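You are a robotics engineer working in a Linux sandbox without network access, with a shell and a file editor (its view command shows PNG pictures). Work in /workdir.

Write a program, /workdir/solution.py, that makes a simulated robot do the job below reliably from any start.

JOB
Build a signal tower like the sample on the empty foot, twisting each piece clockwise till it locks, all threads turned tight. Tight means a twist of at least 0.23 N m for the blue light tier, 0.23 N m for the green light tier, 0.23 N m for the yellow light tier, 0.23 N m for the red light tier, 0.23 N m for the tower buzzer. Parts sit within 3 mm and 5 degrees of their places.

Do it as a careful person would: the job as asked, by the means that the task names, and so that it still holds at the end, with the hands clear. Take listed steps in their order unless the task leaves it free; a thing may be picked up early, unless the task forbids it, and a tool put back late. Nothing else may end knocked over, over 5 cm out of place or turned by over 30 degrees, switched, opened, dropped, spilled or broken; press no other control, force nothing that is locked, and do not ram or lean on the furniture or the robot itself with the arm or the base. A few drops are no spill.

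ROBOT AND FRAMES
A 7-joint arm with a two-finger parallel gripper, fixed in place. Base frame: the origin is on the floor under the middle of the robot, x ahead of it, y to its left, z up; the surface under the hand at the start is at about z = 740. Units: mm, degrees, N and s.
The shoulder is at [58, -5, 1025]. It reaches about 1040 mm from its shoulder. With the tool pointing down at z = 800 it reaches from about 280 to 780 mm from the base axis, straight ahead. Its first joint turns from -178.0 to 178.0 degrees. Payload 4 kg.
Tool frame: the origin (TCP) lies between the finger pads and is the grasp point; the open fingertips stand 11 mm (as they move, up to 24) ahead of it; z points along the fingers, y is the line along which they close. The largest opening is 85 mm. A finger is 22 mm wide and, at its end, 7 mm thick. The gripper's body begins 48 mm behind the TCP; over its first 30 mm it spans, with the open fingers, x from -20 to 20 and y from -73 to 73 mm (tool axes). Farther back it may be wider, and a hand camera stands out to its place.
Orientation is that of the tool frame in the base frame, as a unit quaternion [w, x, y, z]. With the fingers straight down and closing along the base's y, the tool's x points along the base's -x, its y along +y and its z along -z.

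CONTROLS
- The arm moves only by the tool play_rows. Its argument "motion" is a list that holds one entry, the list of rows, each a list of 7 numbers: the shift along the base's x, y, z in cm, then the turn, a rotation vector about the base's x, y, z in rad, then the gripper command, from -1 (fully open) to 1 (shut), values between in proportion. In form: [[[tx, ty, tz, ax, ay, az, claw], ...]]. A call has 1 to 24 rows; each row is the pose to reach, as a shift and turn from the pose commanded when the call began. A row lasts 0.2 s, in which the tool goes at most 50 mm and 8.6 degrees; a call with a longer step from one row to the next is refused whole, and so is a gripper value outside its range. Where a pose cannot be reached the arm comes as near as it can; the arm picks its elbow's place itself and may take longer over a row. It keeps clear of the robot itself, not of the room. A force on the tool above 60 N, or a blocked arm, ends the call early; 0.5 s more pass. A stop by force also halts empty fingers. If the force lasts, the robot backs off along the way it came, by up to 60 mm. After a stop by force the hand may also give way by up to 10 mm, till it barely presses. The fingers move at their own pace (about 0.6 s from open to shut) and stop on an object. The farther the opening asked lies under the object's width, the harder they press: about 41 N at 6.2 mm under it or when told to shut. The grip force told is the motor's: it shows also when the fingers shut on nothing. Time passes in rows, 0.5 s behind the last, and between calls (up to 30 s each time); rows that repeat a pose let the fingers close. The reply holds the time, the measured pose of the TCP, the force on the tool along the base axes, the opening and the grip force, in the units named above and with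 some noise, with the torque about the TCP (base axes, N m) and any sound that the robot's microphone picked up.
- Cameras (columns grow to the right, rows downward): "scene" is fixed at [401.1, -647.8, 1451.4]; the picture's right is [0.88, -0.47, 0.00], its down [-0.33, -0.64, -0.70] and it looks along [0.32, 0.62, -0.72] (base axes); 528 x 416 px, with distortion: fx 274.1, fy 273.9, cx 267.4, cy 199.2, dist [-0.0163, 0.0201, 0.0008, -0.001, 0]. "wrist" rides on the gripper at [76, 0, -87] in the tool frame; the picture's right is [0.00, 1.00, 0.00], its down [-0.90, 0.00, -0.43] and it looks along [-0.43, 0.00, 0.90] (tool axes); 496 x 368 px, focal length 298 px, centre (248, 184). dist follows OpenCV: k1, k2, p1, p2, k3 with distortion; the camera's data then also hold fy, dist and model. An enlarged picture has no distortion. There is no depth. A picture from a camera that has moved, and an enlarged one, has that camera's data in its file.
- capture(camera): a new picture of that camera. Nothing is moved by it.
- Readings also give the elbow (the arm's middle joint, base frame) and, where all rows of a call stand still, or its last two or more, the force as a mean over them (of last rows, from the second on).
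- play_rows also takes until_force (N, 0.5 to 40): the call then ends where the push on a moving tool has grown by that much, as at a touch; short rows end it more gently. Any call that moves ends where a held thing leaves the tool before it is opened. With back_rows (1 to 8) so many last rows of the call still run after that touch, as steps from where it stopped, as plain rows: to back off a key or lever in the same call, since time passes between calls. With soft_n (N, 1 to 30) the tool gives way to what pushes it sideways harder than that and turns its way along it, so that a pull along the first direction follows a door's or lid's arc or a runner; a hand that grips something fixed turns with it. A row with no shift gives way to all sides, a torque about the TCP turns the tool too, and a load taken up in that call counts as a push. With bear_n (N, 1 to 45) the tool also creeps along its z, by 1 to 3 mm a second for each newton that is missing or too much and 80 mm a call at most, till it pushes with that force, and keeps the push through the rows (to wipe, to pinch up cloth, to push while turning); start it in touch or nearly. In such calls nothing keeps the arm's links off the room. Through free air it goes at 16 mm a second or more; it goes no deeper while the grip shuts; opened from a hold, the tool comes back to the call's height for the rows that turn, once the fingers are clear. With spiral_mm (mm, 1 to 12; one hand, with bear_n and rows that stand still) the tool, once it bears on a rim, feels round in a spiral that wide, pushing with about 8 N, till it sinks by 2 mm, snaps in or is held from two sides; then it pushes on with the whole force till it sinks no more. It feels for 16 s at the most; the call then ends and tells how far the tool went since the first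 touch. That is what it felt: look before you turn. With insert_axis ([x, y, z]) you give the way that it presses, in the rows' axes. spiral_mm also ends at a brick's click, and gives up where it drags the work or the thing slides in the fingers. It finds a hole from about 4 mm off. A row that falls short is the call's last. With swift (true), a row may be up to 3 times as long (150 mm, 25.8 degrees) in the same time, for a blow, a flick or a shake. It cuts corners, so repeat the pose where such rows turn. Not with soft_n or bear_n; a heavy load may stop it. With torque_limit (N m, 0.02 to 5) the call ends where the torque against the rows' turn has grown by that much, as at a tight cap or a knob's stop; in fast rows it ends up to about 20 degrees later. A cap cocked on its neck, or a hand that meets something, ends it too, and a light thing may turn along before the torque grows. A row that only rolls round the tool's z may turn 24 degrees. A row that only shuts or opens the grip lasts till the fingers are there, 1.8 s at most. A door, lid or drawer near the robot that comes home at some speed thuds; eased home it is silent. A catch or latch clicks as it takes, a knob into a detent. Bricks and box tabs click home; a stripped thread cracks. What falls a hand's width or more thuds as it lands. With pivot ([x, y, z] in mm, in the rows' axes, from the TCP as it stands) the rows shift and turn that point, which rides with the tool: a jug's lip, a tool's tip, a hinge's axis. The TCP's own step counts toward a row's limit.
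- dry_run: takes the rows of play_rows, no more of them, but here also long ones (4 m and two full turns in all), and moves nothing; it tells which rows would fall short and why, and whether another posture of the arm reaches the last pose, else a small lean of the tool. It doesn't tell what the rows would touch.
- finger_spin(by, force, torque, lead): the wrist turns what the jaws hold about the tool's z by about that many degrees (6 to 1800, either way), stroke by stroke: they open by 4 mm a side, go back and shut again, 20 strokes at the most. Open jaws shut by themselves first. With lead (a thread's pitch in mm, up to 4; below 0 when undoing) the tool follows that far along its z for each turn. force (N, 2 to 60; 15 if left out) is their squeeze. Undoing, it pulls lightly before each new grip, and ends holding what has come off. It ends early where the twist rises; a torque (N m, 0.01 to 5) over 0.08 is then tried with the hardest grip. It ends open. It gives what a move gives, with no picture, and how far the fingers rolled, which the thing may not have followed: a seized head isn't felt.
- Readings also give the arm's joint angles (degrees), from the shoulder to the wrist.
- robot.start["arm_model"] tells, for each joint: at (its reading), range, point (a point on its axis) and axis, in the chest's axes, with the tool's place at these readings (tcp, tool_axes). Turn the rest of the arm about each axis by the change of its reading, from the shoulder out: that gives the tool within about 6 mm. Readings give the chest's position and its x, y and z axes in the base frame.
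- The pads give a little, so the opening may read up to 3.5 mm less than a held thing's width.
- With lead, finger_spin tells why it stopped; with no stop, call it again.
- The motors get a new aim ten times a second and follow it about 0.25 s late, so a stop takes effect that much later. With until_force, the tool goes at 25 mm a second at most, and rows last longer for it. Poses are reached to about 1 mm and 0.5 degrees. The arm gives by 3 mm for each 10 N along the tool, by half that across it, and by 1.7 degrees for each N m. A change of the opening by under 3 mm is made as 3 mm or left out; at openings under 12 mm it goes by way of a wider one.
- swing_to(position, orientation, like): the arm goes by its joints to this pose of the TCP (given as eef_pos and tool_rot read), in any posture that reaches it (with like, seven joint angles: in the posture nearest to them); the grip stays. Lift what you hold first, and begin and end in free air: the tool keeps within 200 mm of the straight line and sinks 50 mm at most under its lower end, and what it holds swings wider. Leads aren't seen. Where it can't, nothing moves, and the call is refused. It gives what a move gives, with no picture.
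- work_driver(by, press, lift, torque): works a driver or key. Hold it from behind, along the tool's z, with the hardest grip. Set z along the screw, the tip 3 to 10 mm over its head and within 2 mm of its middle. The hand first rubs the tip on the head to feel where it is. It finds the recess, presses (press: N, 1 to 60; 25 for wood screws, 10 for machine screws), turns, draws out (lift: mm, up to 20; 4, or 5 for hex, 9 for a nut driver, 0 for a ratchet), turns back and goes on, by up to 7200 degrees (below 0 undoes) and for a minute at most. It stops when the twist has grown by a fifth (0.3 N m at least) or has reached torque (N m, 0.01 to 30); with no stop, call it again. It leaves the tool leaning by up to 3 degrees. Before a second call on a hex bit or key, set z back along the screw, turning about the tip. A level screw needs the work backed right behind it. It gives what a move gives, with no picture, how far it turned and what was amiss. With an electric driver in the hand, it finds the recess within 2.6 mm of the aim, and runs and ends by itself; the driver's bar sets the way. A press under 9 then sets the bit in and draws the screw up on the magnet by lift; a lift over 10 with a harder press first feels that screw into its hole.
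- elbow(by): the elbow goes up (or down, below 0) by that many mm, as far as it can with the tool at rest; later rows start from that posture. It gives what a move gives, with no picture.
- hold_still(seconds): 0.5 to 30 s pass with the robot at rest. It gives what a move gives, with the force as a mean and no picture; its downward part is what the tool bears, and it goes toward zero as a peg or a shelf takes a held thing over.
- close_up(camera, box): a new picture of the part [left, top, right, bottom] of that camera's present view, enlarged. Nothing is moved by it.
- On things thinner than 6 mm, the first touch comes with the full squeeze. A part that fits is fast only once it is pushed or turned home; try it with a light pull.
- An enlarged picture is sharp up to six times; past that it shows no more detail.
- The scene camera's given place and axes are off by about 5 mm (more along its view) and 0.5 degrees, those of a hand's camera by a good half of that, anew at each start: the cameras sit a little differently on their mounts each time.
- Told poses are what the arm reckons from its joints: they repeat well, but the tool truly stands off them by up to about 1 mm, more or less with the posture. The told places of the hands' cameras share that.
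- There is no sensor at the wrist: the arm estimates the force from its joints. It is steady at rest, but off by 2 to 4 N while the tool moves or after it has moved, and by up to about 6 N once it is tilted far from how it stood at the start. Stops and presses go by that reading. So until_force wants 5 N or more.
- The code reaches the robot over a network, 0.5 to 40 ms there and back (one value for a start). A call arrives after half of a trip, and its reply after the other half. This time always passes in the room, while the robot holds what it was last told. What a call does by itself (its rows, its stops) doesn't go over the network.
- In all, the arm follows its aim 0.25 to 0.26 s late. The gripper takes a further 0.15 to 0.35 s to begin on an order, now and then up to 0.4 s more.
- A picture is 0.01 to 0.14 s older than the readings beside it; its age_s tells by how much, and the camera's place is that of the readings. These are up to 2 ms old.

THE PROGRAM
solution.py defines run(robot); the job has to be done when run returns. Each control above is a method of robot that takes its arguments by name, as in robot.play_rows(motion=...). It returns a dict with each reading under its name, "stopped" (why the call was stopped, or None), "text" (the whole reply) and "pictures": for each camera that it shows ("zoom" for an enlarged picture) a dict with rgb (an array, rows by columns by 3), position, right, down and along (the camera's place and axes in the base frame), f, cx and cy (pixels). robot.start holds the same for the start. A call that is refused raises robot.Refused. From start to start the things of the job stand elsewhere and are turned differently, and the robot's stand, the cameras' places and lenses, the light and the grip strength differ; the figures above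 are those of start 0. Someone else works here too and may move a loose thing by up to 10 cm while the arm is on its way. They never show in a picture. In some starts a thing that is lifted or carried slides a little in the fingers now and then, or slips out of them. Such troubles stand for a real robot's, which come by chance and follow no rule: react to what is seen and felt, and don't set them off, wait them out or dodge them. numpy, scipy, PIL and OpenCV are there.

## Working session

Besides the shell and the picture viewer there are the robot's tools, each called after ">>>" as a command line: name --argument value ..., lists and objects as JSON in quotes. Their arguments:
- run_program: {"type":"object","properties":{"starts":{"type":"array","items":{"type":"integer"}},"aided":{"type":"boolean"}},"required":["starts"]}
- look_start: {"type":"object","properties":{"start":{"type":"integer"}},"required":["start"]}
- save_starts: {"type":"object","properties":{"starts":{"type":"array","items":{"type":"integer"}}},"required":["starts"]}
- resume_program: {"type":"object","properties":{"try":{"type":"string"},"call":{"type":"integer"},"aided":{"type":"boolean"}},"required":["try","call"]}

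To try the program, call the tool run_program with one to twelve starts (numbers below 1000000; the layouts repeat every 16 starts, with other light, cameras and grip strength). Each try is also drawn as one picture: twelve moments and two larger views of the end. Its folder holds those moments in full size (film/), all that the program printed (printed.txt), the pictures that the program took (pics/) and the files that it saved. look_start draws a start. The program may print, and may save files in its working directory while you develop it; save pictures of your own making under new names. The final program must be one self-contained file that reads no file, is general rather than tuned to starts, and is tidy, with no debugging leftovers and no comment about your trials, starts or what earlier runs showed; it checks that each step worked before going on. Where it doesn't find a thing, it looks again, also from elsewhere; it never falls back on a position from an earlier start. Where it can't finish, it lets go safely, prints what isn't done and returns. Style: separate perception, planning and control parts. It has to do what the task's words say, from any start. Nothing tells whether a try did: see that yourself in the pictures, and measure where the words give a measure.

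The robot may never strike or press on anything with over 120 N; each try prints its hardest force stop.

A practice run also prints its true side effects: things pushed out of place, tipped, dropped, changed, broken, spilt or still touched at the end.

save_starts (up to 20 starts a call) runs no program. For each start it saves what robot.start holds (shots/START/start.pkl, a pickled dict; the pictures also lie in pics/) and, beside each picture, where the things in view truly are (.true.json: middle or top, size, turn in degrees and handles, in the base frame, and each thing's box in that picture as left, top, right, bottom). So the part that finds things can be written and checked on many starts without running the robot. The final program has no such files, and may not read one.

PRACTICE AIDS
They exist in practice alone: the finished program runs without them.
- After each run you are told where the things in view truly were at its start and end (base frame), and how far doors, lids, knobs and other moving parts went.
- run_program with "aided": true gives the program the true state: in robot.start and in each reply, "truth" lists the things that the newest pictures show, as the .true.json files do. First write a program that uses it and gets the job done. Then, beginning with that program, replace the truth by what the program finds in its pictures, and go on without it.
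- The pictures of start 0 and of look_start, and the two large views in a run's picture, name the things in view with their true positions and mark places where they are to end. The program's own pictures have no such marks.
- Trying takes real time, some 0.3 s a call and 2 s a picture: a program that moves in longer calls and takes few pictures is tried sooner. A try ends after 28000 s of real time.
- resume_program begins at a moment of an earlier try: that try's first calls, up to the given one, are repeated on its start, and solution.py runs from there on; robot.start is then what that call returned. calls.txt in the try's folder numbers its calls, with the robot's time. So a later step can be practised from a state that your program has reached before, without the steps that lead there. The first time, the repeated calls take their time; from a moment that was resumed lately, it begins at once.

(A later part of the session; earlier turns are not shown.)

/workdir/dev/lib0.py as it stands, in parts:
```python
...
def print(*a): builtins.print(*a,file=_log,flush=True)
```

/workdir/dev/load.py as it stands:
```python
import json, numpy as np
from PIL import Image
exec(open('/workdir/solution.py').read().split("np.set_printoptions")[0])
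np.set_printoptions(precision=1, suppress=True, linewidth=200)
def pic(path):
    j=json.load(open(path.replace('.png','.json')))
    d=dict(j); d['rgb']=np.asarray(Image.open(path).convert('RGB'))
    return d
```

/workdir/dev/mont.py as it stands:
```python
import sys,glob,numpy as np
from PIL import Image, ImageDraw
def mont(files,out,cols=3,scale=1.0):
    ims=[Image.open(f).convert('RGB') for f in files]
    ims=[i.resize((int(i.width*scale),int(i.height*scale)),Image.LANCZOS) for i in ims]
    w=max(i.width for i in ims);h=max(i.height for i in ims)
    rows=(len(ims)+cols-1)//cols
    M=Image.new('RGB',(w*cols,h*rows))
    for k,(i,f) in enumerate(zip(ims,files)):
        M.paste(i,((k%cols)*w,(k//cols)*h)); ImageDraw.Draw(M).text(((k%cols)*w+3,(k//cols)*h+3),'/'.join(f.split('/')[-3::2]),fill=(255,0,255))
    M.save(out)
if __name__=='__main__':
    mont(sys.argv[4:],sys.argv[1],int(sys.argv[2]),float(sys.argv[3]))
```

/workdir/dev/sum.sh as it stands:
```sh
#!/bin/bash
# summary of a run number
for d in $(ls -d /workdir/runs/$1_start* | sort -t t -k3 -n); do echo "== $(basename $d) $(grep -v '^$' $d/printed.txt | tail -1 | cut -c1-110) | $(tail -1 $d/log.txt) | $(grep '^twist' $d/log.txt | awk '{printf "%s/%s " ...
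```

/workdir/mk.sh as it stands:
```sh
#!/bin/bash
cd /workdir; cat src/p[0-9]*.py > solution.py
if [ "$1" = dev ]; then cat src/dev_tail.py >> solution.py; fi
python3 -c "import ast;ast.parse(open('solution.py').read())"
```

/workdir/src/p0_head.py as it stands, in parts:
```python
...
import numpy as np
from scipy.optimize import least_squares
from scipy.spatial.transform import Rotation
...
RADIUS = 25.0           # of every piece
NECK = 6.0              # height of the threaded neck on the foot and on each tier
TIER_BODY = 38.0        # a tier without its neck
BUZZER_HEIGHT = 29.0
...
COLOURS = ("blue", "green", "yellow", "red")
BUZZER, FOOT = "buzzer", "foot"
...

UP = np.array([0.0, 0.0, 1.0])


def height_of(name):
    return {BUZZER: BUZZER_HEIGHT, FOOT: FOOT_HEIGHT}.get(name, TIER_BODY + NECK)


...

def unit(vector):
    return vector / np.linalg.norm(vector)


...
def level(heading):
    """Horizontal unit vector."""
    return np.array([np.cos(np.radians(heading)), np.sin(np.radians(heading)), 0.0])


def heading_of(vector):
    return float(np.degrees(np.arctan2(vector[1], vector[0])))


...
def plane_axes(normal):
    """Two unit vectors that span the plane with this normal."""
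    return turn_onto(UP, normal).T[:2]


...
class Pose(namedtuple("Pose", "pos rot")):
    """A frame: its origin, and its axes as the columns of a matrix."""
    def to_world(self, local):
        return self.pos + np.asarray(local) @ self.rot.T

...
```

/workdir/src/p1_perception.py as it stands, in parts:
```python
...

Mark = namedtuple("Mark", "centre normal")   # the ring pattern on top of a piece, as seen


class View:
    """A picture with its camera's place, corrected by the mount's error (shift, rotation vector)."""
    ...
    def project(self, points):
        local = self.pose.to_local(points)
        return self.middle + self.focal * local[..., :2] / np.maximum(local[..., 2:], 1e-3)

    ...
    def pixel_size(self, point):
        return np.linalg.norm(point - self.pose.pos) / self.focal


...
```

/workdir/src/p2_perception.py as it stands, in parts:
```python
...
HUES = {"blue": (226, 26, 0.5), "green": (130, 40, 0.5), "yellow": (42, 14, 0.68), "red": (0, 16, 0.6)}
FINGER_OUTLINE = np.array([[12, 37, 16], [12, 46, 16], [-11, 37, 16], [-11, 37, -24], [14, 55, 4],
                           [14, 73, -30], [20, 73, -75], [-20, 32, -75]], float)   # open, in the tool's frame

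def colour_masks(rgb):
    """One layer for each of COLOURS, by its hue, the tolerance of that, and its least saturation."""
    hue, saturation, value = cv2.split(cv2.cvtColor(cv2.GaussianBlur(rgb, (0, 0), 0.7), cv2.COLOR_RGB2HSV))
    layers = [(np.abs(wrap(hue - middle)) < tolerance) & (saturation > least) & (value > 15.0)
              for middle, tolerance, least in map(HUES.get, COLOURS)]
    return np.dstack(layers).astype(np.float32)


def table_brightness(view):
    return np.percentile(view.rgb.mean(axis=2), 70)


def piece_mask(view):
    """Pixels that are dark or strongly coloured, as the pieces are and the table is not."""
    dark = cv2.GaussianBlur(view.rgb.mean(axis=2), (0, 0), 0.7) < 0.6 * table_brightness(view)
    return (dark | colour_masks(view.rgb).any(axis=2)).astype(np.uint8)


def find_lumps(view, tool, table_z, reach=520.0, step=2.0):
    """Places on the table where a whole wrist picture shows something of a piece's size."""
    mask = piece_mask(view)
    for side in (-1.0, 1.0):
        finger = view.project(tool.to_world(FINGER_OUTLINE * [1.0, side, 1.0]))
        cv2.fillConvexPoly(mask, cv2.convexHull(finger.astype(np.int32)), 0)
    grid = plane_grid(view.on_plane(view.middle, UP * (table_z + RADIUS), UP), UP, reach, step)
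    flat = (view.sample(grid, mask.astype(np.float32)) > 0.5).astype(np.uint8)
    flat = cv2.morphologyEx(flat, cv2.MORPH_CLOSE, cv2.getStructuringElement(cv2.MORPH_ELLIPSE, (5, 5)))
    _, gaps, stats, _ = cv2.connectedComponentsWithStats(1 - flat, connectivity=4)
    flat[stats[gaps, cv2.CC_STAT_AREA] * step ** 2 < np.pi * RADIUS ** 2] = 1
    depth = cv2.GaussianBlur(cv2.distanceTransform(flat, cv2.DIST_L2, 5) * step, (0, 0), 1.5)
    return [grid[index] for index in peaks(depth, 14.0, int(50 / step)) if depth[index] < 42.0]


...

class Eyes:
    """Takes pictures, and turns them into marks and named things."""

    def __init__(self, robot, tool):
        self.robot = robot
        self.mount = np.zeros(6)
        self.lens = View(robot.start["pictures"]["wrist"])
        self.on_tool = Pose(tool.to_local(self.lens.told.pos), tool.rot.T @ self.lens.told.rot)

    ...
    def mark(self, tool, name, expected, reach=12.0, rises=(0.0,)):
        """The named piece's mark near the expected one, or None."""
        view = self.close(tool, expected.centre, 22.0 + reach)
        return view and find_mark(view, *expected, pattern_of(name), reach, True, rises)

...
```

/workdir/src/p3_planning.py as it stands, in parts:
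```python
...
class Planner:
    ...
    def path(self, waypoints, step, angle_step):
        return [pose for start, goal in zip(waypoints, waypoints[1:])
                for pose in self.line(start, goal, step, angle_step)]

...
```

>>> run_program --starts '[4,5,17,18,19,20,21,22,23,24,25,26]' --aided true

```text
start 4: the program ran to its end; ended at 270 s after 228 calls; force stops 0; side effects: none; picture: runs/018_start4/film.png
truly, at the start (base frame, mm): blue light tier middle [785.0, 34.0, 762.0], turned 157.0 degrees; green light tier middle [694.0, -182.0, 762.0], turned -52.0 degrees; yellow light tier middle [611.0, -128.0, 762.0], turned -81.0 degrees; red light tier middle [877.0, 160.0, 762.0], turned 47.0 degrees; tower buzzer middle [654.0, 285.0, 754.0], turned 40.0 degrees
truly, at the end (base frame, mm): blue light tier middle [648.0, -30.0, 806.0], turned 110.0 degrees; green light tier middle [648.0, -30.0, 844.0], turned -73.0 degrees; yellow light tier middle [648.0, -30.0, 883.0], turned 156.0 degrees; red light tier middle [648.0, -30.0, 921.0], turned -4.0 degrees; tower buzzer middle [648.0, -30.0, 951.0], turned -24.0 degrees; white light tier middle [628.0, -280.0, 762.0], turned -90.0 degrees
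The tower is built and tight: blue, green, yellow, red, buzzer

start 5: the program ran to its end; ended at 256 s after 213 calls; force stops 0; side effects: none; picture: runs/018_start5/film.png
truly, at the start (base frame, mm): blue light tier middle [684.0, -74.0, 762.0], turned -153.0 degrees; green light tier middle [772.0, 100.0, 762.0], turned 2.0 degrees; yellow light tier middle [487.0, 11.0, 762.0], turned -96.0 degrees; red light tier middle [597.0, 208.0, 762.0], turned -41.0 degrees; tower buzzer middle [570.0, 331.0, 754.0], turned 15.0 degrees
truly, at the end (base frame, mm): blue light tier middle [648.0, 70.0, 806.0], turned -159.0 degrees; green light tier middle [648.0, 70.0, 844.0], turned -34.0 degrees; yellow light tier middle [648.0, 70.0, 883.0], turned -126.0 degrees; red light tier middle [648.0, 70.0, 921.0], turned -45.0 degrees; tower buzzer middle [648.0, 70.0, 951.0], turned -40.0 degrees; white light tier middle [628.0, -180.0, 762.0], turned -90.0 degrees
The tower is built and tight: blue, green, yellow, red, buzzer

start 17: the program ran to its end; ended at 224 s after 293 calls; force stops 0; side effects: none; picture: runs/018_start17/film.png
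truly, at the start (base frame, mm): blue light tier middle [64.0, -631.0, 762.0], turned 92.0 degrees; green light tier middle [167.0, -494.0, 762.0], turned 114.0 degrees; yellow light tier middle [322.0, -640.0, 762.0], turned -140.0 degrees; red light tier middle [221.0, -746.0, 762.0], turned 145.0 degrees; tower buzzer middle [503.0, -532.0, 754.0], turned -157.0 degrees
truly, at the end (base frame, mm): blue light tier middle [85.0, -480.0, 765.0], turned 117.0 degrees; green light tier middle [167.0, -494.0, 762.0], turned 114.0 degrees; yellow light tier middle [322.0, -640.0, 762.0], turned -140.0 degrees; red light tier middle [221.0, -746.0, 762.0], turned 145.0 degrees; tower buzzer middle [503.0, -532.0, 754.0], turned -157.0 degrees
Stopped (blue: it isn't in sight). Not done: blue, green, yellow, red, buzzer.

start 18: the program ran to its end; ended at 269 s after 223 calls; force stops 0; side effects: none; picture: runs/018_start18/film.png
truly, at the start (base frame, mm): blue light tier middle [437.0, 5.0, 762.0], turned -180.0 degrees; green light tier middle [745.0, -15.0, 762.0], turned -12.0 degrees; yellow light tier middle [616.0, -87.0, 762.0], turned -119.0 degrees; red light tier middle [540.0, 112.0, 762.0], turned 63.0 degrees; tower buzzer middle [632.0, 344.0, 754.0], turned -122.0 degrees
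truly, at the end (base frame, mm): blue light tier middle [648.0, 70.0, 806.0], turned 151.0 degrees; green light tier middle [648.0, 70.0, 844.0], turned -17.0 degrees; yellow light tier middle [648.0, 70.0, 883.0], turned -108.0 degrees; red light tier middle [648.0, 70.0, 921.0], turned -113.0 degrees; tower buzzer middle [648.0, 70.0, 951.0], turned 179.0 degrees; white light tier middle [628.0, -180.0, 762.0], turned -90.0 degrees
The tower is built and tight: blue, green, yellow, red, buzzer

start 19: the program ran to its end; ended at 731 s after 741 calls; force stops 0; side effects: none; picture: runs/018_start19/film.png
truly, at the start (base frame, mm): blue light tier middle [690.0, -56.0, 762.0], turned 83.0 degrees; green light tier middle [511.0, -31.0, 762.0], turned 146.0 degrees; yellow light tier middle [584.0, 210.0, 762.0], turned -165.0 degrees; red light tier middle [773.0, -88.0, 762.0], turned 73.0 degrees; tower buzzer middle [776.0, 77.0, 754.0], turned 50.0 degrees
truly, at the end (base frame, mm): blue light tier middle [648.0, 70.0, 806.0], turned 106.0 degrees; green light tier middle [648.0, 70.0, 844.0], turned 122.0 degrees; yellow light tier middle [648.0, 70.0, 883.0], turned 176.0 degrees; red light tier middle [648.0, 70.0, 921.0], turned 37.0 degrees; tower buzzer middle [648.0, 70.0, 951.0], turned 16.0 degrees; white light tier middle [628.0, -180.0, 762.0], turned -90.0 degrees
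The tower is built and tight: blue, green, yellow, red, buzzer

start 20: the program ran to its end; ended at 355 s after 382 calls; force stops 0; side effects: none; picture: runs/018_start20/film.png
truly, at the start (base frame, mm): blue light tier middle [785.0, 34.0, 762.0], turned 157.0 degrees; green light tier middle [694.0, -182.0, 762.0], turned -52.0 degrees; yellow light tier middle [611.0, -128.0, 762.0], turned -81.0 degrees; red light tier middle [877.0, 159.0, 762.0], turned 47.0 degrees; tower buzzer middle [654.0, 285.0, 754.0], turned 40.0 degrees; white light tier middle [628.0, -280.0, 762.0], turned -90.0 degrees
truly, at the end (base frame, mm): blue light tier middle [648.0, -30.0, 806.0], turned 113.0 degrees; green light tier middle [648.0, -30.0, 844.0], turned -71.0 degrees; yellow light tier middle [648.0, -30.0, 883.0], turned -1.0 degrees; red light tier middle [819.0, 201.0, 762.0], turned -75.0 degrees; tower buzzer middle [654.0, 285.0, 754.0], turned 40.0 degrees
Stopped (red: it isn't in sight). Not done: red, buzzer.

start 21: the program ran to its end; ended at 278 s after 233 calls; force stops 0; side effects: none; picture: runs/018_start21/film.png
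truly, at the start (base frame, mm): blue light tier middle [684.0, -74.0, 762.0], turned -153.0 degrees; green light tier middle [772.0, 100.0, 762.0], turned 2.0 degrees; yellow light tier middle [487.0, 11.0, 762.0], turned -96.0 degrees; red light tier middle [597.0, 208.0, 762.0], turned -41.0 degrees; tower buzzer middle [570.0, 331.0, 754.0], turned 15.0 degrees; white light tier middle [628.0, -180.0, 762.0], turned -90.0 degrees
truly, at the end (base frame, mm): blue light tier middle [648.0, 70.0, 806.0], turned -160.0 degrees; green light tier middle [648.0, 70.0, 844.0], turned -33.0 degrees; yellow light tier middle [648.0, 70.0, 883.0], turned -126.0 degrees; red light tier middle [648.0, 70.0, 921.0], turned -45.0 degrees; tower buzzer middle [648.0, 70.0, 951.0], turned -45.0 degrees; white light tier middle [628.0, -180.0, 762.0], turned -90.0 degrees
The tower is built and tight: blue, green, yellow, red, buzzer

start 22: the program ran to its end; ended at 273 s after 223 calls; force stops 0; side effects: none; picture: runs/018_start22/film.png
truly, at the start (base frame, mm): blue light tier middle [839.0, -224.0, 762.0], turned -69.0 degrees; green light tier middle [684.0, 146.0, 762.0], turned -15.0 degrees; yellow light tier middle [719.0, -143.0, 762.0], turned 124.0 degrees; red light tier middle [607.0, 183.0, 762.0], turned 11.0 degrees; tower buzzer middle [489.0, 244.0, 754.0], turned -25.0 degrees; white light tier middle [678.0, -230.0, 762.0], turned -90.0 degrees
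truly, at the end (base frame, mm): blue light tier middle [698.0, 20.0, 806.0], turned -86.0 degrees; green light tier middle [698.0, 20.0, 844.0], turned 20.0 degrees; yellow light tier middle [698.0, 20.0, 883.0], turned -156.0 degrees; red light tier middle [698.0, 20.0, 921.0], turned -43.0 degrees; tower buzzer middle [698.0, 20.0, 951.0], turned -89.0 degrees
The tower is built and tight: blue, green, yellow, red, buzzer

start 23: the program ran to its end; ended at 276 s after 237 calls; force stops 0; side effects: none; picture: runs/018_start23/film.png
truly, at the start (base frame, mm): blue light tier middle [77.0, -479.0, 762.0], turned -64.0 degrees; green light tier middle [322.0, -682.0, 762.0], turned 34.0 degrees; yellow light tier middle [8.0, -583.0, 762.0], turned -1.0 degrees; red light tier middle [128.0, -753.0, 762.0], turned 149.0 degrees; tower buzzer middle [442.0, -592.0, 754.0], turned 96.0 degrees
truly, at the end (base frame, mm): blue light tier middle [120.0, -598.0, 806.0], turned -100.0 degrees; green light tier middle [120.0, -598.0, 844.0], turned -18.0 degrees; yellow light tier middle [120.0, -598.0, 883.0], turned 66.0 degrees; red light tier middle [120.0, -598.0, 921.0], turned 114.0 degrees; tower buzzer middle [120.0, -598.0, 951.0], turned 33.0 degrees; white light tier middle [-130.0, -578.0, 762.0], turned 180.0 degrees
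The tower is built and tight: blue, green, yellow, red, buzzer

start 24: the program ran to its end; ended at 301 s after 251 calls; force stops 0; side effects: none; picture: runs/018_start24/film.png
truly, at the start (base frame, mm): blue light tier middle [664.0, -137.0, 762.0], turned -91.0 degrees; green light tier middle [631.0, 228.0, 762.0], turned 40.0 degrees; yellow light tier middle [576.0, -130.0, 762.0], turned 17.0 degrees; red light tier middle [736.0, -188.0, 762.0], turned -178.0 degrees; tower buzzer middle [788.0, 180.0, 754.0], turned -19.0 degrees; white light tier middle [628.0, -280.0, 762.0], turned -90.0 degrees
truly, at the end (base frame, mm): blue light tier middle [648.0, -30.0, 806.0], turned -55.0 degrees; green light tier middle [648.0, -30.0, 844.0], turned 2.0 degrees; yellow light tier middle [648.0, -30.0, 883.0], turned 102.0 degrees; red light tier middle [648.0, -30.0, 921.0], turned 160.0 degrees; tower buzzer middle [648.0, -30.0, 951.0], turned -71.0 degrees; white light tier middle [628.0, -280.0, 762.0], turned -90.0 degrees
The tower is built and tight: blue, green, yellow, red, buzzer

start 25: the program ran to its end; ended at 252 s after 226 calls; force stops 0; side effects: none; picture: runs/018_start25/film.png
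truly, at the start (base frame, mm): blue light tier middle [765.0, 23.0, 762.0], turned 109.0 degrees; green light tier middle [475.0, 302.0, 762.0], turned 95.0 degrees; yellow light tier middle [742.0, 242.0, 762.0], turned -22.0 degrees; red light tier middle [562.0, 300.0, 762.0], turned 103.0 degrees; tower buzzer middle [608.0, 404.0, 754.0], turned 9.0 degrees
truly, at the end (base frame, mm): blue light tier middle [648.0, 170.0, 806.0], turned 104.0 degrees; green light tier middle [648.0, 170.0, 844.0], turned 41.0 degrees; yellow light tier middle [648.0, 170.0, 883.0], turned -60.0 degrees; red light tier middle [648.0, 170.0, 921.0], turned 53.0 degrees; tower buzzer middle [648.0, 170.0, 951.0], turned -46.0 degrees; white light tier middle [628.0, -80.0, 762.0], turned -90.0 degrees
The tower is built and tight: blue, green, yellow, red, buzzer

start 26: the program ran to its end; ended at 252 s after 218 calls; force stops 0; side effects: none; picture: runs/018_start26/film.png
truly, at the start (base frame, mm): blue light tier middle [641.0, -107.0, 762.0], turned -71.0 degrees; green light tier middle [567.0, 177.0, 762.0], turned 167.0 degrees; yellow light tier middle [535.0, 4.0, 762.0], turned -43.0 degrees; red light tier middle [742.0, -85.0, 762.0], turned 113.0 degrees; tower buzzer middle [690.0, 137.0, 754.0], turned 40.0 degrees; white light tier middle [628.0, -230.0, 762.0], turned -90.0 degrees
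truly, at the end (base frame, mm): blue light tier middle [648.0, 20.0, 806.0], turned -169.0 degrees; green light tier middle [648.0, 20.0, 844.0], turned 114.0 degrees; yellow light tier middle [648.0, 20.0, 883.0], turned -77.0 degrees; red light tier middle [648.0, 20.0, 921.0], turned 133.0 degrees; tower buzzer middle [648.0, 20.0, 951.0], turned -49.0 degrees; white light tier middle [628.0, -230.0, 762.0], turned -90.0 degrees
The tower is built and tight: blue, green, yellow, red, buzzer
```

```bash
cd /workdir && sed -i 's/| cut -c1-${2:-190}/| uniq | cut -c1-${2:-130}/' dev/sum.sh; dev/sum.sh 018; grep -v -E "lump|steps|steady" runs/018_start19/log.txt | sed -n '/TROUBLE/,$p' | cut -c1-120 | head -40
```

```text
== 018_start4 The tower is built and tight: blue, green, yellow, red, buzzer | grip force 30.0 calls 228 | 91.75/0.85 91.75/0.66 91.75/0.9 91.75/0.78 91.75/0.62 
   !! 184 play_rows [652.9, 210.8, 829.9] 9.2 stopped in row 8: the held thing left the tool; the commanded pose is now the measur
TROUBLE buzzer stopped in row 8: the held thing left the tool; the commanded pose is now the measured one
== 018_start5 The tower is built and tight: blue, green, yellow, red, buzzer | grip force 32.4 calls 213 | 91.0/0.52 91.75/0.47 91.75/0.84 92.5/0.72 91.75/0.56 
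== 018_start17 Stopped (blue: it isn't in sight). Not done: blue, green, yellow, red, buzzer. | grip force 25.5 calls 293 | 
   !! 32 play_rows [155.7, -611.5, 838.1] 36.9 stopped in row 11: the held thing left the tool; the commanded pose is now the meas
      truth 32 blu (151, -604, 770, 113, 77)
TROUBLE blue stopped in row 11: the held thing left the tool; the commanded pose is now the measured one
      truth 33 blu (104, -517, 765, -63, 90)
      truth 34 blu (85, -480, 765, 117, 90)
TROUBLE blue it isn't in sight
== 018_start18 The tower is built and tight: blue, green, yellow, red, buzzer | grip force 35.5 calls 223 | 91.0/0.5 91.75/0.78 91.75/0.74 91.75/0.72 92.5/0.72 
not there 42.0 None
== 018_start19 The tower is built and tight: blue, green, yellow, red, buzzer | grip force 23.9 calls 741 | 114.25/0.56 114.25/0.39 114.75/0.35 114.25/0.43 114.75/0.43 114.25/0.5 114.25/0.57 
placed green False (array([ 0. , -0.4,  0.4]), array([-0.1, -0. ]))
placed yellow False (array([-0.5,  0.2,  0.2]), array([-0.1, -0.1]))
not on [1.4 2.2 0.5]
not on [1.  2.5 0.5]
not on [ 3.5 -0.1  4.7]
not on [-4.5 -5.5  4.6]
== 018_start20 Stopped (red: it isn't in sight). Not done: red, buzzer. | grip force 37.1 calls 382 | 91.75/0.87 91.75/0.89 91.0/1.44 
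   !! 154 play_rows [782.2, 81.6, 835.3] 10.9 stopped in row 10: the held thing left the tool; the commanded pose is now the measu
      truth 154 red (808, 209, 768, -87, 143)
TROUBLE red stopped in row 10: the held thing left the tool; the commanded pose is now the measured one
      truth 155 red (819, 201, 762, -75, 180)
TROUBLE red it isn't in sight
== 018_start21 The tower is built and tight: blue, green, yellow, red, buzzer | grip force 21.6 calls 233 | 92.5/0.5 91.0/0.54 92.5/0.88 97.0/0.69 100.0/0.76 
== 018_start22 The tower is built and tight: blue, green, yellow, red, buzzer | grip force 44.2 calls 223 | 91.0/0.8 91.0/0.59 91.75/0.84 91.0/1.31 92.5/0.82 
not there 42.0 None
== 018_start23 The tower is built and tight: blue, green, yellow, red, buzzer | grip force 22.5 calls 237 | 92.5/0.72 92.5/0.59 99.25/0.77 96.25/0.72 92.5/0.69 
== 018_start24 The tower is built and tight: blue, green, yellow, red, buzzer | grip force 27.5 calls 251 | 99.25/0.92 92.5/0.61 96.25/0.59 91.0/0.79 92.5/0.61 
   !! 88 play_rows [631.9, 229.0, 834.6] 25.2 stopped in row 5: the held thing left the tool; the commanded pose is now the measur
TROUBLE green stopped in row 5: the held thing left the tool; the commanded pose is now the measured one
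== 018_start25 The tower is built and tight: blue, green, yellow, red, buzzer | grip force 43.4 calls 226 | 91.75/0.76 91.0/1.13 91.75/0.89 91.75/0.79 92.5/0.95 
== 018_start26 The tower is built and tight: blue, green, yellow, red, buzzer | grip force 27.4 calls 218 | 91.0/0.78 91.75/0.74 91.75/0.75 91.75/0.58 95.5/0.65 
```

```bash
cd /workdir && grep -v -E "lump|steady" runs/018_start19/log.txt | sed -n '/^grip green/,/^placed green True/p' | cut -c1-400 | awk '/steps/{print substr($0,1,60) " ... " substr($0,length($0)-120); next} {print}' | head -40;  grep -v -E "lump|steady|steps" runs/018_start19/log.txt | grep -B12 -A9 "not on" | cut -c1-100
```

```text
grip green [513.3 -32.8 762.4] 0 0 46.0
held green [509.5 -32.2 776.1] [ 0.7 -0.3] local [ -0.7   0.3 -14.5]
      truth 113 gre (648, 71, 872, -148, 1)
held green [647.6  69.  885.5] [0.  0.2] local [ -0.8   0.3 -14.5]
      truth 115 gre (648, 70, 857, -148, 1)
held green [647.5  68.1 871. ] [-0.1  0.3] local [ -1.1   0.4 -14.3]
      truth 117 gre (648, 70, 846, -148, 0)
   touch 4.0 [0.  0.  1.2]
held green [647.7  68.3 860.5] [0.5 0.7] local [ -0.6   0.1 -14.6]
      truth 119 gre (648, 70, 845, 133, 0)
   steps 114.25 [0.39, 0.37, 0.39, 0.34, 0.35, 0.37, 0.37, 0 ... .4, 0.42, 0.48, 0.5, 0.51, 0.51, 0.49, 0.52, 0.55, 0.49, 0.54, 0.56, 0.58, 0.58, 0.4, 0.44, 0.46, 0.48, 0.51, 0.46, 0.55]
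held green [647.5  68.9 858. ] [ 0.9 -1.1] local [ -1.7   0.1 -14.3]
twist green 114.25 0.39
placed green False (array([ 0. , -0.4,  0.4]), array([-0.1, -0. ]))
grip green [647.8  68.7 844.2] 55 0 3.0
held green [647.9  68.1 858.5] [0.4 0.6] local [  0.2   0.6 -14. ]
   steps 114.75 [0.51, 0.52, 0.62, 0.6, 0.66, 0.7, 0.71, 0.7 ... .54, 0.6, 0.57, 0.47, 0.6, 0.53, 0.54, 0.54, 0.45, 0.41, 0.43, 0.51, 0.53, 0.55, 0.53, 0.53, 0.54, 0.57, 0.63, 0.63, 0.66
held green [647.6  68.8 857.9] [ 1.5 -1. ] local [ -0.1   0.2 -14.7]
twist green 114.75 0.35
placed green True (array([0.2, 0. , 0.3]), array([-0. , -0.1]))
held yellow [647.3  68.7 896.1] [ 0.9 -1.1] local [ -1.6   0.3 -16.1]
twist yellow 114.75 0.43
placed yellow True (array([-0.3, -0.2,  0.1]), array([-0.1,  0. ]))
grip red [770.9 -87.9 762.4] 18 24 19.0
held red [775.4 -89.7 776.9] [-1.3  0. ] local [  6.2   0.4 -12. ]
      truth 590 red (646, 67, 947, 126, 1)
held red [647.7  68.5 961. ] [ 1.2 -0.1] local [  6.2   0.3 -11.9]
      truth 593 red (646, 67, 933, 126, 1)
held red [647.7  68.7 947.8] [ 0.4 -0.4] local [  6.2   0.4 -11.9]
      truth 595 red (648, 70, 923, 127, 0)
   touch 6.2 [2.1 3.9 2.2]
held red [649.   70.8 938.1] [-0.1 -1.4] local [  6.    0.6 -12. ]
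not on [1.4 2.2 0.5]
      truth 597 red (646, 67, 932, 127, 0)
held red [647.7  68.2 947.4] [-0.3 -1.1] local [  5.7   0.8 -11.9]
held red [647.9  69.  947.7] [ 0.3 -0.1] local [  5.8   0.6 -11.9]
      truth 601 red (648, 70, 923, 126, 0)
   touch 5.5 [0.6 2.2 2.1]
held red [648.7  71.1 938. ] [-0.3 -1.1] local [  6.    0.2 -12.2]
not on [1.  2.5 0.5]
      truth 603 red (646, 67, 932, 126, 1)
held red [647.3  68.7 947.1] [-0.5 -0.7] local [  6.3   0.2 -11.8]
      truth 605 red (649, 67, 933, 126, 1)
held red [650.3  68.5 948.2] [-0. -0.] local [  6.    0.6 -11.8]
      truth 607 red (650, 67, 927, 126, 1)
   touch 9.4 [-0.2  0.1  1.8]
held red [651.1  68.4 942.2] [ 0.1 -0.1] local [  5.9   0.6 -12.2]
not on [ 3.5 -0.1  4.7]
      truth 609 red (649, 67, 937, 126, 1)
held red [650.1  68.7 952.1] [ 0.1 -0. ] local [  6.    0.4 -11.9]
      truth 611 red (644, 67, 932, 126, 1)
held red [645.6  68.3 947.2] [-0.2  0.1] local [  6.    0.4 -12. ]
      truth 613 red (643, 65, 927, 126, 8)
   touch 9.5 [-1.3  0.7 -2.2]
held red [643.2  63.1 942.1] [-4.8 -6.4] local [  0.3   0.4 -14.3]
not on [-4.5 -5.5  4.6]
      truth 615 red (643, 65, 937, 126, 8)
held red [642.5  63.2 952. ] [-4.8 -6.4] local [  0.1   0.5 -14.1]
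      truth 617 red (648, 70, 933, 126, 0)
held red [648.3  70.3 947.7] [-0.5 -0.2] local [  0.1   0.3 -14.2]
      truth 619 red (648, 70, 923, 127, 0)
   touch 4.6 [0.3 1.1 1.9]
held red [648.6  69.9 937.2] [-0.2  0.2] local [  0.2   0.3 -14.2]
      truth 621 red (648, 70, 921, 47, 0)
held red [648.7  67.7 934.2] [ 1.4 -0.7] local [ -0.8   0.2 -14.1]
```

```bash
cd /workdir && grep -h mount runs/018*/log.txt; python3 - <<'E'
import sys; sys.path.insert(0,'/workdir/dev')
from load import *
import glob
from mont import mont
fs=[]
for s,p,n0 in ((17,[85,-480,765.],34),(20,[819,201,762.],155)):
    k=0
    for f in sorted(glob.glob(f'/workdir/runs/018_start{s}/pics/*zoom.png')):
        if int(f.split('/')[-1][:3])<n0+8: continue
        v=View(pic(f)); px=v.project(np.array(p))
        if np.linalg.norm(px-v.size/2)<70 and k<6: fs.append(f); k+=1
    print(k)
mont(fs,'/workdir/pics/m.png',4,0.7)
E
```

```text
mount [ 1.  -0.4 -0.1] [ 0.3 -0.  -0. ] [ 219.6 -598.   792.4]
mount [-0.5  0.8  0.4] [ 0.1 -0.2 -0.1] [648.1  70.6 795.3]
mount [-1.1 -2.  -0.7] [0.3 0.2 0.1] [647.6  68.6 783.4]
mount [-0.9 -0.9 -0.2] [ 0.2 -0.3 -0.1] [647.8 -30.7 795.7]
mount [-0.1  0.   0. ] [ 0.2 -0.2 -0.1] [648.2  69.5 788.7]
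mount [2.3 1.7 0.7] [ 0.1 -0.  -0.1] [698.4  20.9 795.3]
mount [ 2.2 -2.5 -1.1] [ 0.2 -0.  -0.1] [ 120.1 -598.   792.2]
mount [-2.1  3.5  1.1] [-0.1 -0.2 -0. ] [648.3 -28.9 794.7]
mount [-1.6 -0.6 -0.3] [-0.2  0.1  0.1] [648.1 170.1 788.1]
mount [ 0.6 -1.4 -0.6] [ 0.1 -0.2 -0.1] [648.3  20.  792.3]
mount [3.5 0.6 0.3] [-0.2  0.3  0.1] [647.7 -30.  791.3]
mount [0.3 1.5 0.6] [0.3 0.1 0.1] [647.5  68.5 790.6]
6
5
```

View /workdir/pics/m.png

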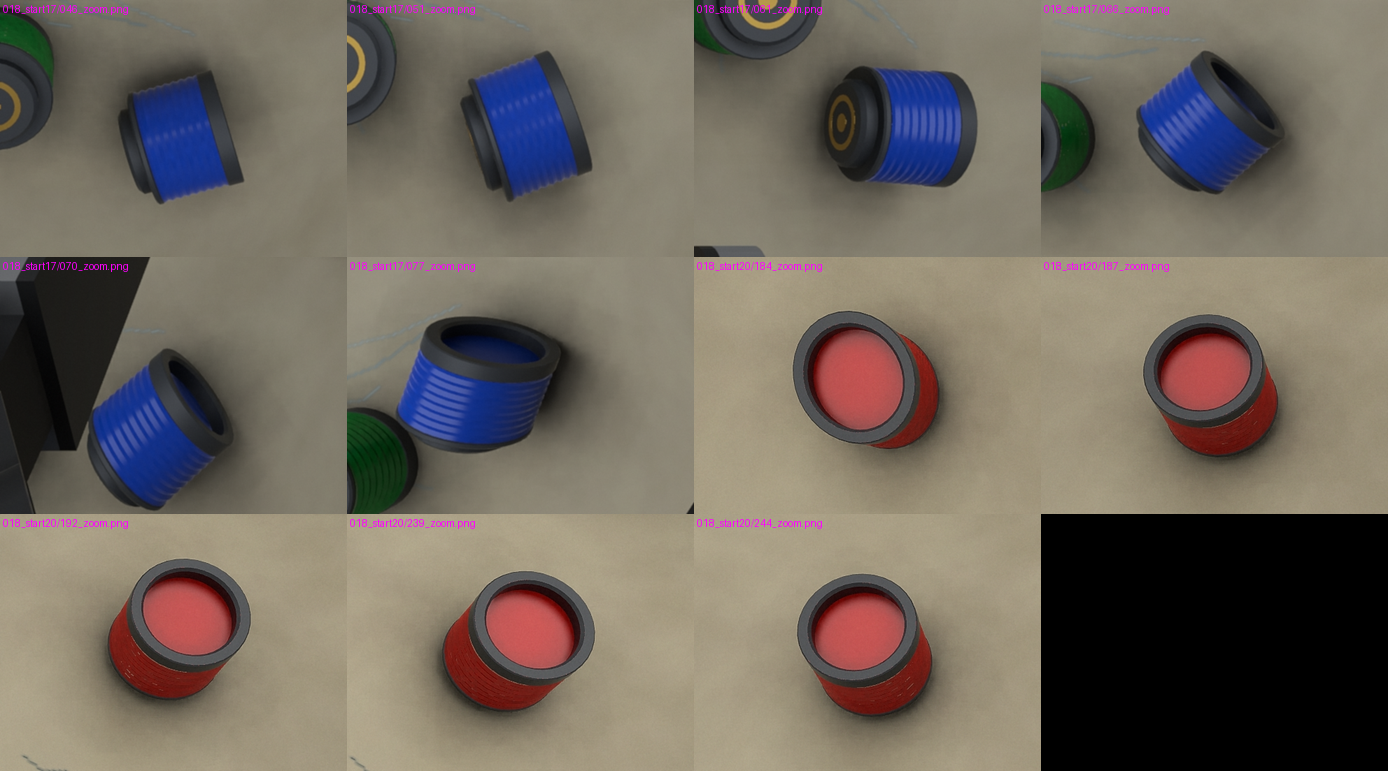

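```bash
cd /workdir && python3 - <<'E'
s=open('src/p0_head.py').read()
s=s.replace('''UP = np.array([0.0, 0.0, 1.0])
''','''# A piece's bands from its underside up: where they begin and end, their radius, and what they look like.
DARK, TINTED = 1, 2
TIER_BANDS = ((0.0, 7.5, RADIUS, DARK), (7.5, 36.0, RADIUS, TINTED), (36.0, 38.0, RADIUS, DARK), (38.0, 44.0, 18.5, DARK))
BUZZER_BANDS = ((0.0, 26.0, RADIUS, DARK), (26.0, 29.0, 22.0, DARK))

UP = np.array([0.0, 0.0, 1.0])

Mark = namedtuple("Mark", "centre normal")   # the middle of a piece's top, and the way that top faces
''')
s=s.replace('''def unit(vector):''','''def middle_of(name, mark):
    return mark.centre - mark.normal * height_of(name) / 2


def resting(name, place, axis, table_z):
    """The mark of a piece that stands, lies or stands on its head with its middle over a place."""
    rise = height_of(name) / 2 if abs(axis[2]) > 0.5 else RADIUS
    return Mark(np.r_[place[:2], table_z + rise] + axis * height_of(name) / 2, axis)


def is_upright(mark):
    return mark.normal[2] > 0.85


def unit(vector):''')
open('src/p0_head.py','w').write(s)
s=open('src/p1_perception.py').read()
s=s.replace('''Mark = namedtuple("Mark", "centre normal")   # the ring pattern on top of a piece, as seen


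''','')
open('src/p1_perception.py','w').write(s)

s=open('src/p2_perception.py').read()
s=s.replace('''def find_lumps(view, tool, table_z, reach=520.0, step=2.0):
    """Places on the table where a whole wrist picture shows something of a piece's size."""
    mask = piece_mask(view)
    for side in (-1.0, 1.0):
        finger = view.project(tool.to_world(FINGER_OUTLINE * [1.0, side, 1.0]))
        cv2.fillConvexPoly(mask, cv2.convexHull(finger.astype(np.int32)), 0)
''','''def paint(image, pixels, value):
    """Fills the convex hull of some pixels."""
    corners = np.rint(8.0 * (np.clip(pixels, -9999.0, 9999.0) - 0.5)).astype(np.int32)
    cv2.fillConvexPoly(image, cv2.convexHull(corners), value, shift=3)


def finger_mask(view, tool):
    mask = np.zeros(view.rgb.shape[:2], np.uint8)
    for side in (-1.0, 1.0):
        paint(mask, view.project(tool.to_world(FINGER_OUTLINE * [1.0, side, 1.0])), 1)
    return mask > 0


def find_lumps(view, tool, table_z, reach=520.0, step=2.0):
    """Places on the table where a whole wrist picture shows something of a piece's size."""
    mask = piece_mask(view) & ~finger_mask(view, tool)
''')
s=s.replace('''def piece_mask(view):
    """Pixels that are dark or strongly coloured, as the pieces are and the table is not."""
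    dark = cv2.GaussianBlur(view.rgb.mean(axis=2), (0, 0), 0.7) < 0.6 * table_brightness(view)
    return (dark | colour_masks(view.rgb).any(axis=2)).astype(np.uint8)
''','''def piece_mask(view, darkest_table=0.6):
    """Pixels that are dark or strongly coloured, as the pieces are and the table is not."""
    brightness = cv2.GaussianBlur(view.rgb.mean(axis=2), (0, 0), 0.7)
    return (brightness < darkest_table * np.percentile(brightness, 70)) | colour_masks(view.rgb).any(axis=2)
''').replace('''def table_brightness(view):
    return np.percentile(view.rgb.mean(axis=2), 70)


''','')
s=s.replace('''class Eyes:''','''def sketch(view, name, mark, shrink):
    """A small picture of how a piece would look: 0 beside it, else DARK or TINTED."""
    image = np.zeros((view.size[::-1] // shrink).astype(int), np.uint8)
    rim = CIRCLE @ plane_axes(mark.normal)
    underside = mark.centre - height_of(name) * mark.normal
    eye = (view.pose.pos - underside) @ mark.normal
    bands = BUZZER_BANDS if name == BUZZER else TIER_BANDS
    bands = sorted(bands, key=lambda band: -abs(eye - (band[0] + band[1]) / 2))
    if eye < 0.0 and name != BUZZER:
        bands.append((0.0, 0.0, HOLLOW_RADIUS, TINTED))
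    for low, high, radius, look in bands:
        ends = np.concatenate([underside + height * mark.normal + radius * rim for height in (low, high)])
        paint(image, view.project(ends) / shrink, look)
    return image


def find_fallen(view, tool, name, place, table_z, shrink=3):
    """The mark of a piece that lies on its side or stands on its head near a place, by its shape; or None."""
    looks = piece_mask(view, 0.5) * np.uint8(DARK)
    if name != BUZZER:
        looks[colour_masks(view.rgb)[..., COLOURS.index(name)] > 0] = TINTED
    rows, columns = (view.size[::-1] // shrink).astype(int)
    small = np.s_[shrink // 2:rows * shrink:shrink, shrink // 2:columns * shrink:shrink]
    looks, seen = looks[small], ~finger_mask(view, tool)[small]
    if name != BUZZER and np.sum(seen & (looks == TINTED)) * (shrink * view.pixel_size(place)) ** 2 < 300.0:
        return None

    def supposed(guess, standing):
        return resting(name, guess, standing * UP if standing else level(3.0 * guess[2]), table_z)

    def misfit(guess, standing):
        """The share of wrong pixels, on the piece and in a border round it."""
        drawn = sketch(view, name, supposed(guess, standing), shrink)
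        wrong = (drawn != looks).astype(np.float32) + ((drawn > 0) != (looks > 0))
        return (wrong[seen].sum() / 2 - np.sum(looks[seen] > 0)) / max(np.sum(seen & (drawn > 0)), 1)

    fits = []
    for standing, heading in [(1, 0.0), (-1, 0.0)] + [(0, heading) for heading in range(0, 360, 45)]:
        first = np.r_[place[:2], heading / 3.0]
        fit = minimize(misfit, first, (standing,), "Nelder-Mead",
                       options={"initial_simplex": first + 8.0 * np.eye(4, 3), "xatol": 0.5, "fatol": 0.01})
        fits.append((fit.fun, supposed(fit.x, standing)))
    return fits


class Eyes:''')
s=s.replace('''FINGER_OUTLINE =''','''CIRCLE = np.array([level(heading)[:2] for heading in range(0, 360, 15)])
FINGER_OUTLINE =''')
open('src/p2_perception.py','w').write(s)
s=open('src/p0_head.py').read()
s=s.replace("import least_squares","import least_squares, minimize").replace('''TIER_BODY = 38.0 ''','''HOLLOW_RADIUS = 18.0    # of the socket in a piece's underside
TIER_BODY = 38.0 ''')
open('src/p0_head.py','w').write(s)
E
./mk.sh dev
cat > dev/t_fallen.py <<'E'
import sys,time; sys.path.insert(0,'/workdir/dev')
from load import *
import glob
from mont import mont
ROT=np.column_stack([[0,1,0],[-0.9036,0,-0.4284],[-0.4284,0,0.9036]])
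def tool_of(v):
    rot=v.told.rot@ROT.T
    return Pose(v.told.pos-rot@np.array([76,0,-87.]),rot)
fs=[]
for s,name,p,n0 in ((17,'blue',[85,-480,765.],34),(20,'red',[819,201,762.],155)):
    k=0
    for f in sorted(glob.glob(f'/workdir/runs/018_start{s}/pics/*zoom.png')):
        if int(f.split('/')[-1][:3])<n0+8: continue
        v=View(pic(f)); px=v.project(np.array(p))
        if np.linalg.norm(px-v.size/2)<70 and k<6:
            k+=1; t=time.time()
            fits=find_fallen(v,tool_of(v),name,np.array(p)+np.r_[np.random.uniform(-8,8,2),0],740.)
            fits.sort(key=lambda x:x[0])
            print(s,f[-12:],round(time.time()-t,2),[(round(float(a),2),middle_of(name,m).round().tolist(),round(heading_of(m.normal)) if abs(m.normal[2])<.5 else ('U' if m.normal[2]>0 else 'D')) for a,m in fits[:4]])
            d=sketch(v,name,fits[0][1],1); im=v.rgb.astype(np.uint8).copy()
            im[cv2.Canny(d*100,50,50)>0]=(255,0,255)
            Image.fromarray(im).save(f'/workdir/pics/f{len(fs)}.png'); fs.append(f'/workdir/pics/f{len(fs)}.png')
mont(fs,'/workdir/pics/m.png',4,0.7)
E
python3 dev/t_fallen.py
```

```text
17 046_zoom.png 0.17 [(-0.72, [85.0, -478.0, 765.0], 27), (-0.72, [85.0, -478.0, 765.0], 26), (-0.72, [86.0, -479.0, 765.0], 27), (-0.67, [84.0, -479.0, 765.0], -152)]
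17 051_zoom.png 0.17 [(-0.67, [85.0, -478.0, 765.0], 27), (-0.66, [85.0, -478.0, 765.0], 27), (-0.66, [85.0, -478.0, 765.0], 29), (-0.63, [85.0, -478.0, 765.0], -152)]
17 061_zoom.png 0.15 [(-0.8, [85.0, -476.0, 765.0], 28), (-0.8, [85.0, -477.0, 765.0], 31), (-0.72, [83.0, -477.0, 765.0], -153), (-0.72, [83.0, -477.0, 765.0], -152)]
17 066_zoom.png 0.16 [(-0.7, [84.0, -477.0, 765.0], 28), (-0.69, [83.0, -477.0, 765.0], -153), (-0.69, [85.0, -477.0, 765.0], 28), (-0.69, [83.0, -477.0, 765.0], -151)]
17 070_zoom.png 0.16 [(-0.77, [85.0, -480.0, 765.0], -155), (-0.76, [85.0, -479.0, 765.0], -151), (-0.74, [87.0, -479.0, 765.0], 27), (-0.74, [87.0, -479.0, 765.0], 27)]
17 077_zoom.png 0.17 [(-0.78, [86.0, -477.0, 765.0], 31), (-0.78, [86.0, -477.0, 765.0], 30), (-0.75, [84.0, -479.0, 765.0], -153), (-0.71, [82.0, -476.0, 765.0], -107)]
20 184_zoom.png 0.17 [(0.3, [816.0, 198.0, 762.0], 'U'), (0.32, [816.0, 198.0, 762.0], 'D'), (0.35, [815.0, 197.0, 765.0], 101), (0.36, [813.0, 196.0, 765.0], 177)]
20 187_zoom.png 0.19 [(0.03, [814.0, 196.0, 762.0], 'U'), (0.07, [813.0, 195.0, 762.0], 'D'), (0.08, [813.0, 195.0, 765.0], 43), (0.08, [813.0, 195.0, 765.0], 38)]
20 192_zoom.png 0.2 [(0.01, [817.0, 195.0, 762.0], 'U'), (0.04, [815.0, 195.0, 762.0], 'D'), (0.06, [816.0, 195.0, 765.0], -2), (0.07, [816.0, 195.0, 765.0], 8)]
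20 239_zoom.png 0.2 [(-0.03, [818.0, 194.0, 762.0], 'U'), (0.01, [816.0, 195.0, 762.0], 'D'), (0.01, [816.0, 195.0, 765.0], -19), (0.02, [816.0, 196.0, 765.0], -1)]
20 244_zoom.png 0.22 [(0.04, [815.0, 196.0, 762.0], 'U'), (0.08, [813.0, 195.0, 762.0], 'D'), (0.09, [813.0, 196.0, 765.0], 44), (0.09, [813.0, 196.0, 765.0], 41)]
```

View /workdir/pics/m.png

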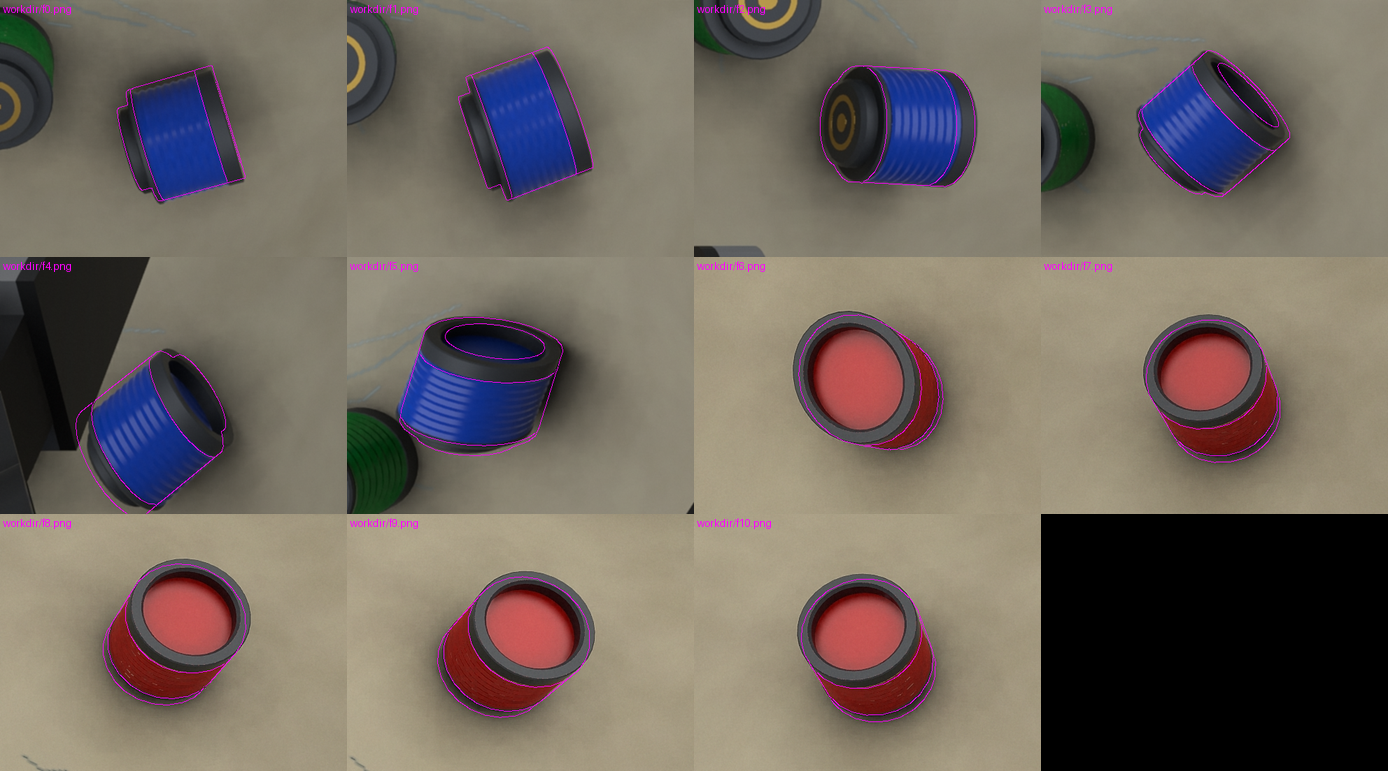

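```bash
cd /workdir && python3 - <<'E'
s=open('src/p2_perception.py').read()
s=s.replace('''def colour_masks(rgb):
    """One layer for each of COLOURS, by its hue, the tolerance of that, and its least saturation."""''','''def colour_masks(rgb, paler=0.0):
    """One layer for each of COLOURS, by its hue, the tolerance of that, and its least saturation."""''').replace("(saturation > least)","(saturation > least - paler)")
s=s.replace('''def piece_mask(view, darkest_table=0.6):''','''def piece_mask(view):''').replace("darkest_table * np","0.6 * np")
old=s[s.index("def find_fallen("):s.index("class Eyes:")]
s=s.replace(old,'''def classify(view, name):
    """Each pixel as 0 for the table, TINTED for the named colour, or DARK; shadows keep the table's hue."""
    logs = np.log(cv2.GaussianBlur(view.rgb, (0, 0), 1.5) + 4.0)
    brightness, coolness = logs.mean(axis=2), logs[..., 2] - logs[..., 0]
    table = brightness > np.percentile(brightness, 55)
    brightness, coolness = brightness - np.median(brightness[table]), coolness - np.median(coolness[table])
    looks = ((brightness < -1.1) | ((brightness < -0.3) & (coolness > 0.13))) * np.uint8(DARK)
    if name != BUZZER:
        looks[colour_masks(view.rgb, 0.15)[..., COLOURS.index(name)] > 0] = TINTED
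    return looks


def fit_shape(view, tool, name, place, table_z, shrink=3):
    """The mark of a piece that rests near a place in any attitude, by its shape alone; or None."""
    rows, columns = (view.size[::-1] // shrink).astype(int)
    small = np.s_[shrink // 2:rows * shrink:shrink, shrink // 2:columns * shrink:shrink]
    looks, seen = classify(view, name)[small], ~finger_mask(view, tool)[small]
    patch = (shrink * view.pixel_size(place)) ** 2
    if name != BUZZER and np.sum(seen & (looks == TINTED)) * patch < 300.0:
        return None

    def supposed(guess, standing):
        return resting(name, guess, standing * UP if standing else level(3.0 * guess[2]), table_z)

    def score(guess, standing):
        """The area on which the sketch is right, less that on which it covers table."""
        drawn = sketch(view, name, supposed(guess, standing), shrink)
        covered = seen & (drawn > 0)
        return (np.sum(drawn[covered] == looks[covered]) - np.sum(looks[covered] == 0)) * patch

    fits = []
    for standing, heading in [(1, 0.0), (-1, 0.0)] + [(0, heading) for heading in range(0, 360, 45)]:
        first = np.r_[place[:2], heading / 3.0]
        fit = minimize(lambda guess: -score(guess, standing), first, method="Nelder-Mead",
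                       options={"initial_simplex": first + 8.0 * np.eye(4, 3), "xatol": 0.5, "fatol": 5.0})
        fits.append((-fit.fun, supposed(fit.x, standing)))
    return fits


''')
open('src/p2_perception.py','w').write(s)
s=open('dev/t_fallen.py').read()
s=s.replace("find_fallen","fit_shape").replace("x:x[0]","x:-x[0]").replace("round(float(a),2)","round(float(a))").replace("im=v.rgb.astype(np.uint8).copy()","im=(v.rgb*0.5+classify(v,name)[...,None]*60).astype(np.uint8)")
open('dev/t_fallen.py','w').write(s)
E
./mk.sh dev; python3 dev/t_fallen.py
```

```text
17 046_zoom.png 0.17 [(1877, [84.0, -477.0, 765.0], 27), (1875, [84.0, -477.0, 765.0], 27), (1874, [84.0, -477.0, 765.0], 27), (1871, [84.0, -477.0, 765.0], 28)]
17 051_zoom.png 0.19 [(2655, [85.0, -478.0, 765.0], 28), (2643, [85.0, -478.0, 765.0], 28), (2642, [85.0, -478.0, 765.0], 27), (2531, [85.0, -478.0, 765.0], -151)]
17 061_zoom.png 0.17 [(3029, [84.0, -477.0, 765.0], 28), (3028, [84.0, -477.0, 765.0], 28), (3019, [84.0, -477.0, 765.0], 28), (3014, [84.0, -477.0, 765.0], 28)]
17 066_zoom.png 0.19 [(2122, [84.0, -478.0, 765.0], -152), (2118, [84.0, -478.0, 765.0], -152), (2117, [84.0, -478.0, 765.0], -153), (2114, [84.0, -478.0, 765.0], -152)]
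17 070_zoom.png 0.18 [(2775, [85.0, -479.0, 765.0], -152), (2769, [85.0, -479.0, 765.0], -152), (2768, [85.0, -479.0, 765.0], -153), (2757, [85.0, -479.0, 765.0], -153)]
17 077_zoom.png 0.17 [(3899, [86.0, -477.0, 765.0], 30), (3885, [86.0, -478.0, 765.0], 29), (3784, [85.0, -479.0, 765.0], -153), (3778, [85.0, -479.0, 765.0], -153)]
20 184_zoom.png 0.2 [(2946, [816.0, 199.0, 762.0], 'D'), (2010, [816.0, 198.0, 765.0], -17), (2009, [817.0, 198.0, 765.0], -16), (2007, [817.0, 198.0, 765.0], -15)]
20 187_zoom.png 0.2 [(2305, [814.0, 196.0, 762.0], 'D'), (1545, [814.0, 195.0, 765.0], -58), (1541, [814.0, 197.0, 765.0], 122), (1537, [813.0, 196.0, 765.0], 124)]
20 192_zoom.png 0.21 [(2560, [817.0, 195.0, 762.0], 'D'), (1663, [817.0, 194.0, 765.0], -101), (1662, [816.0, 195.0, 765.0], 80), (1657, [816.0, 196.0, 765.0], 81)]
20 239_zoom.png 0.19 [(2880, [817.0, 194.0, 762.0], 'D'), (1870, [817.0, 196.0, 765.0], 76), (1862, [818.0, 196.0, 765.0], 75), (1856, [817.0, 193.0, 765.0], -110)]
20 244_zoom.png 0.21 [(2317, [814.0, 197.0, 762.0], 'D'), (1552, [815.0, 195.0, 765.0], -58), (1546, [815.0, 196.0, 765.0], -57), (1545, [813.0, 197.0, 765.0], 124)]
```

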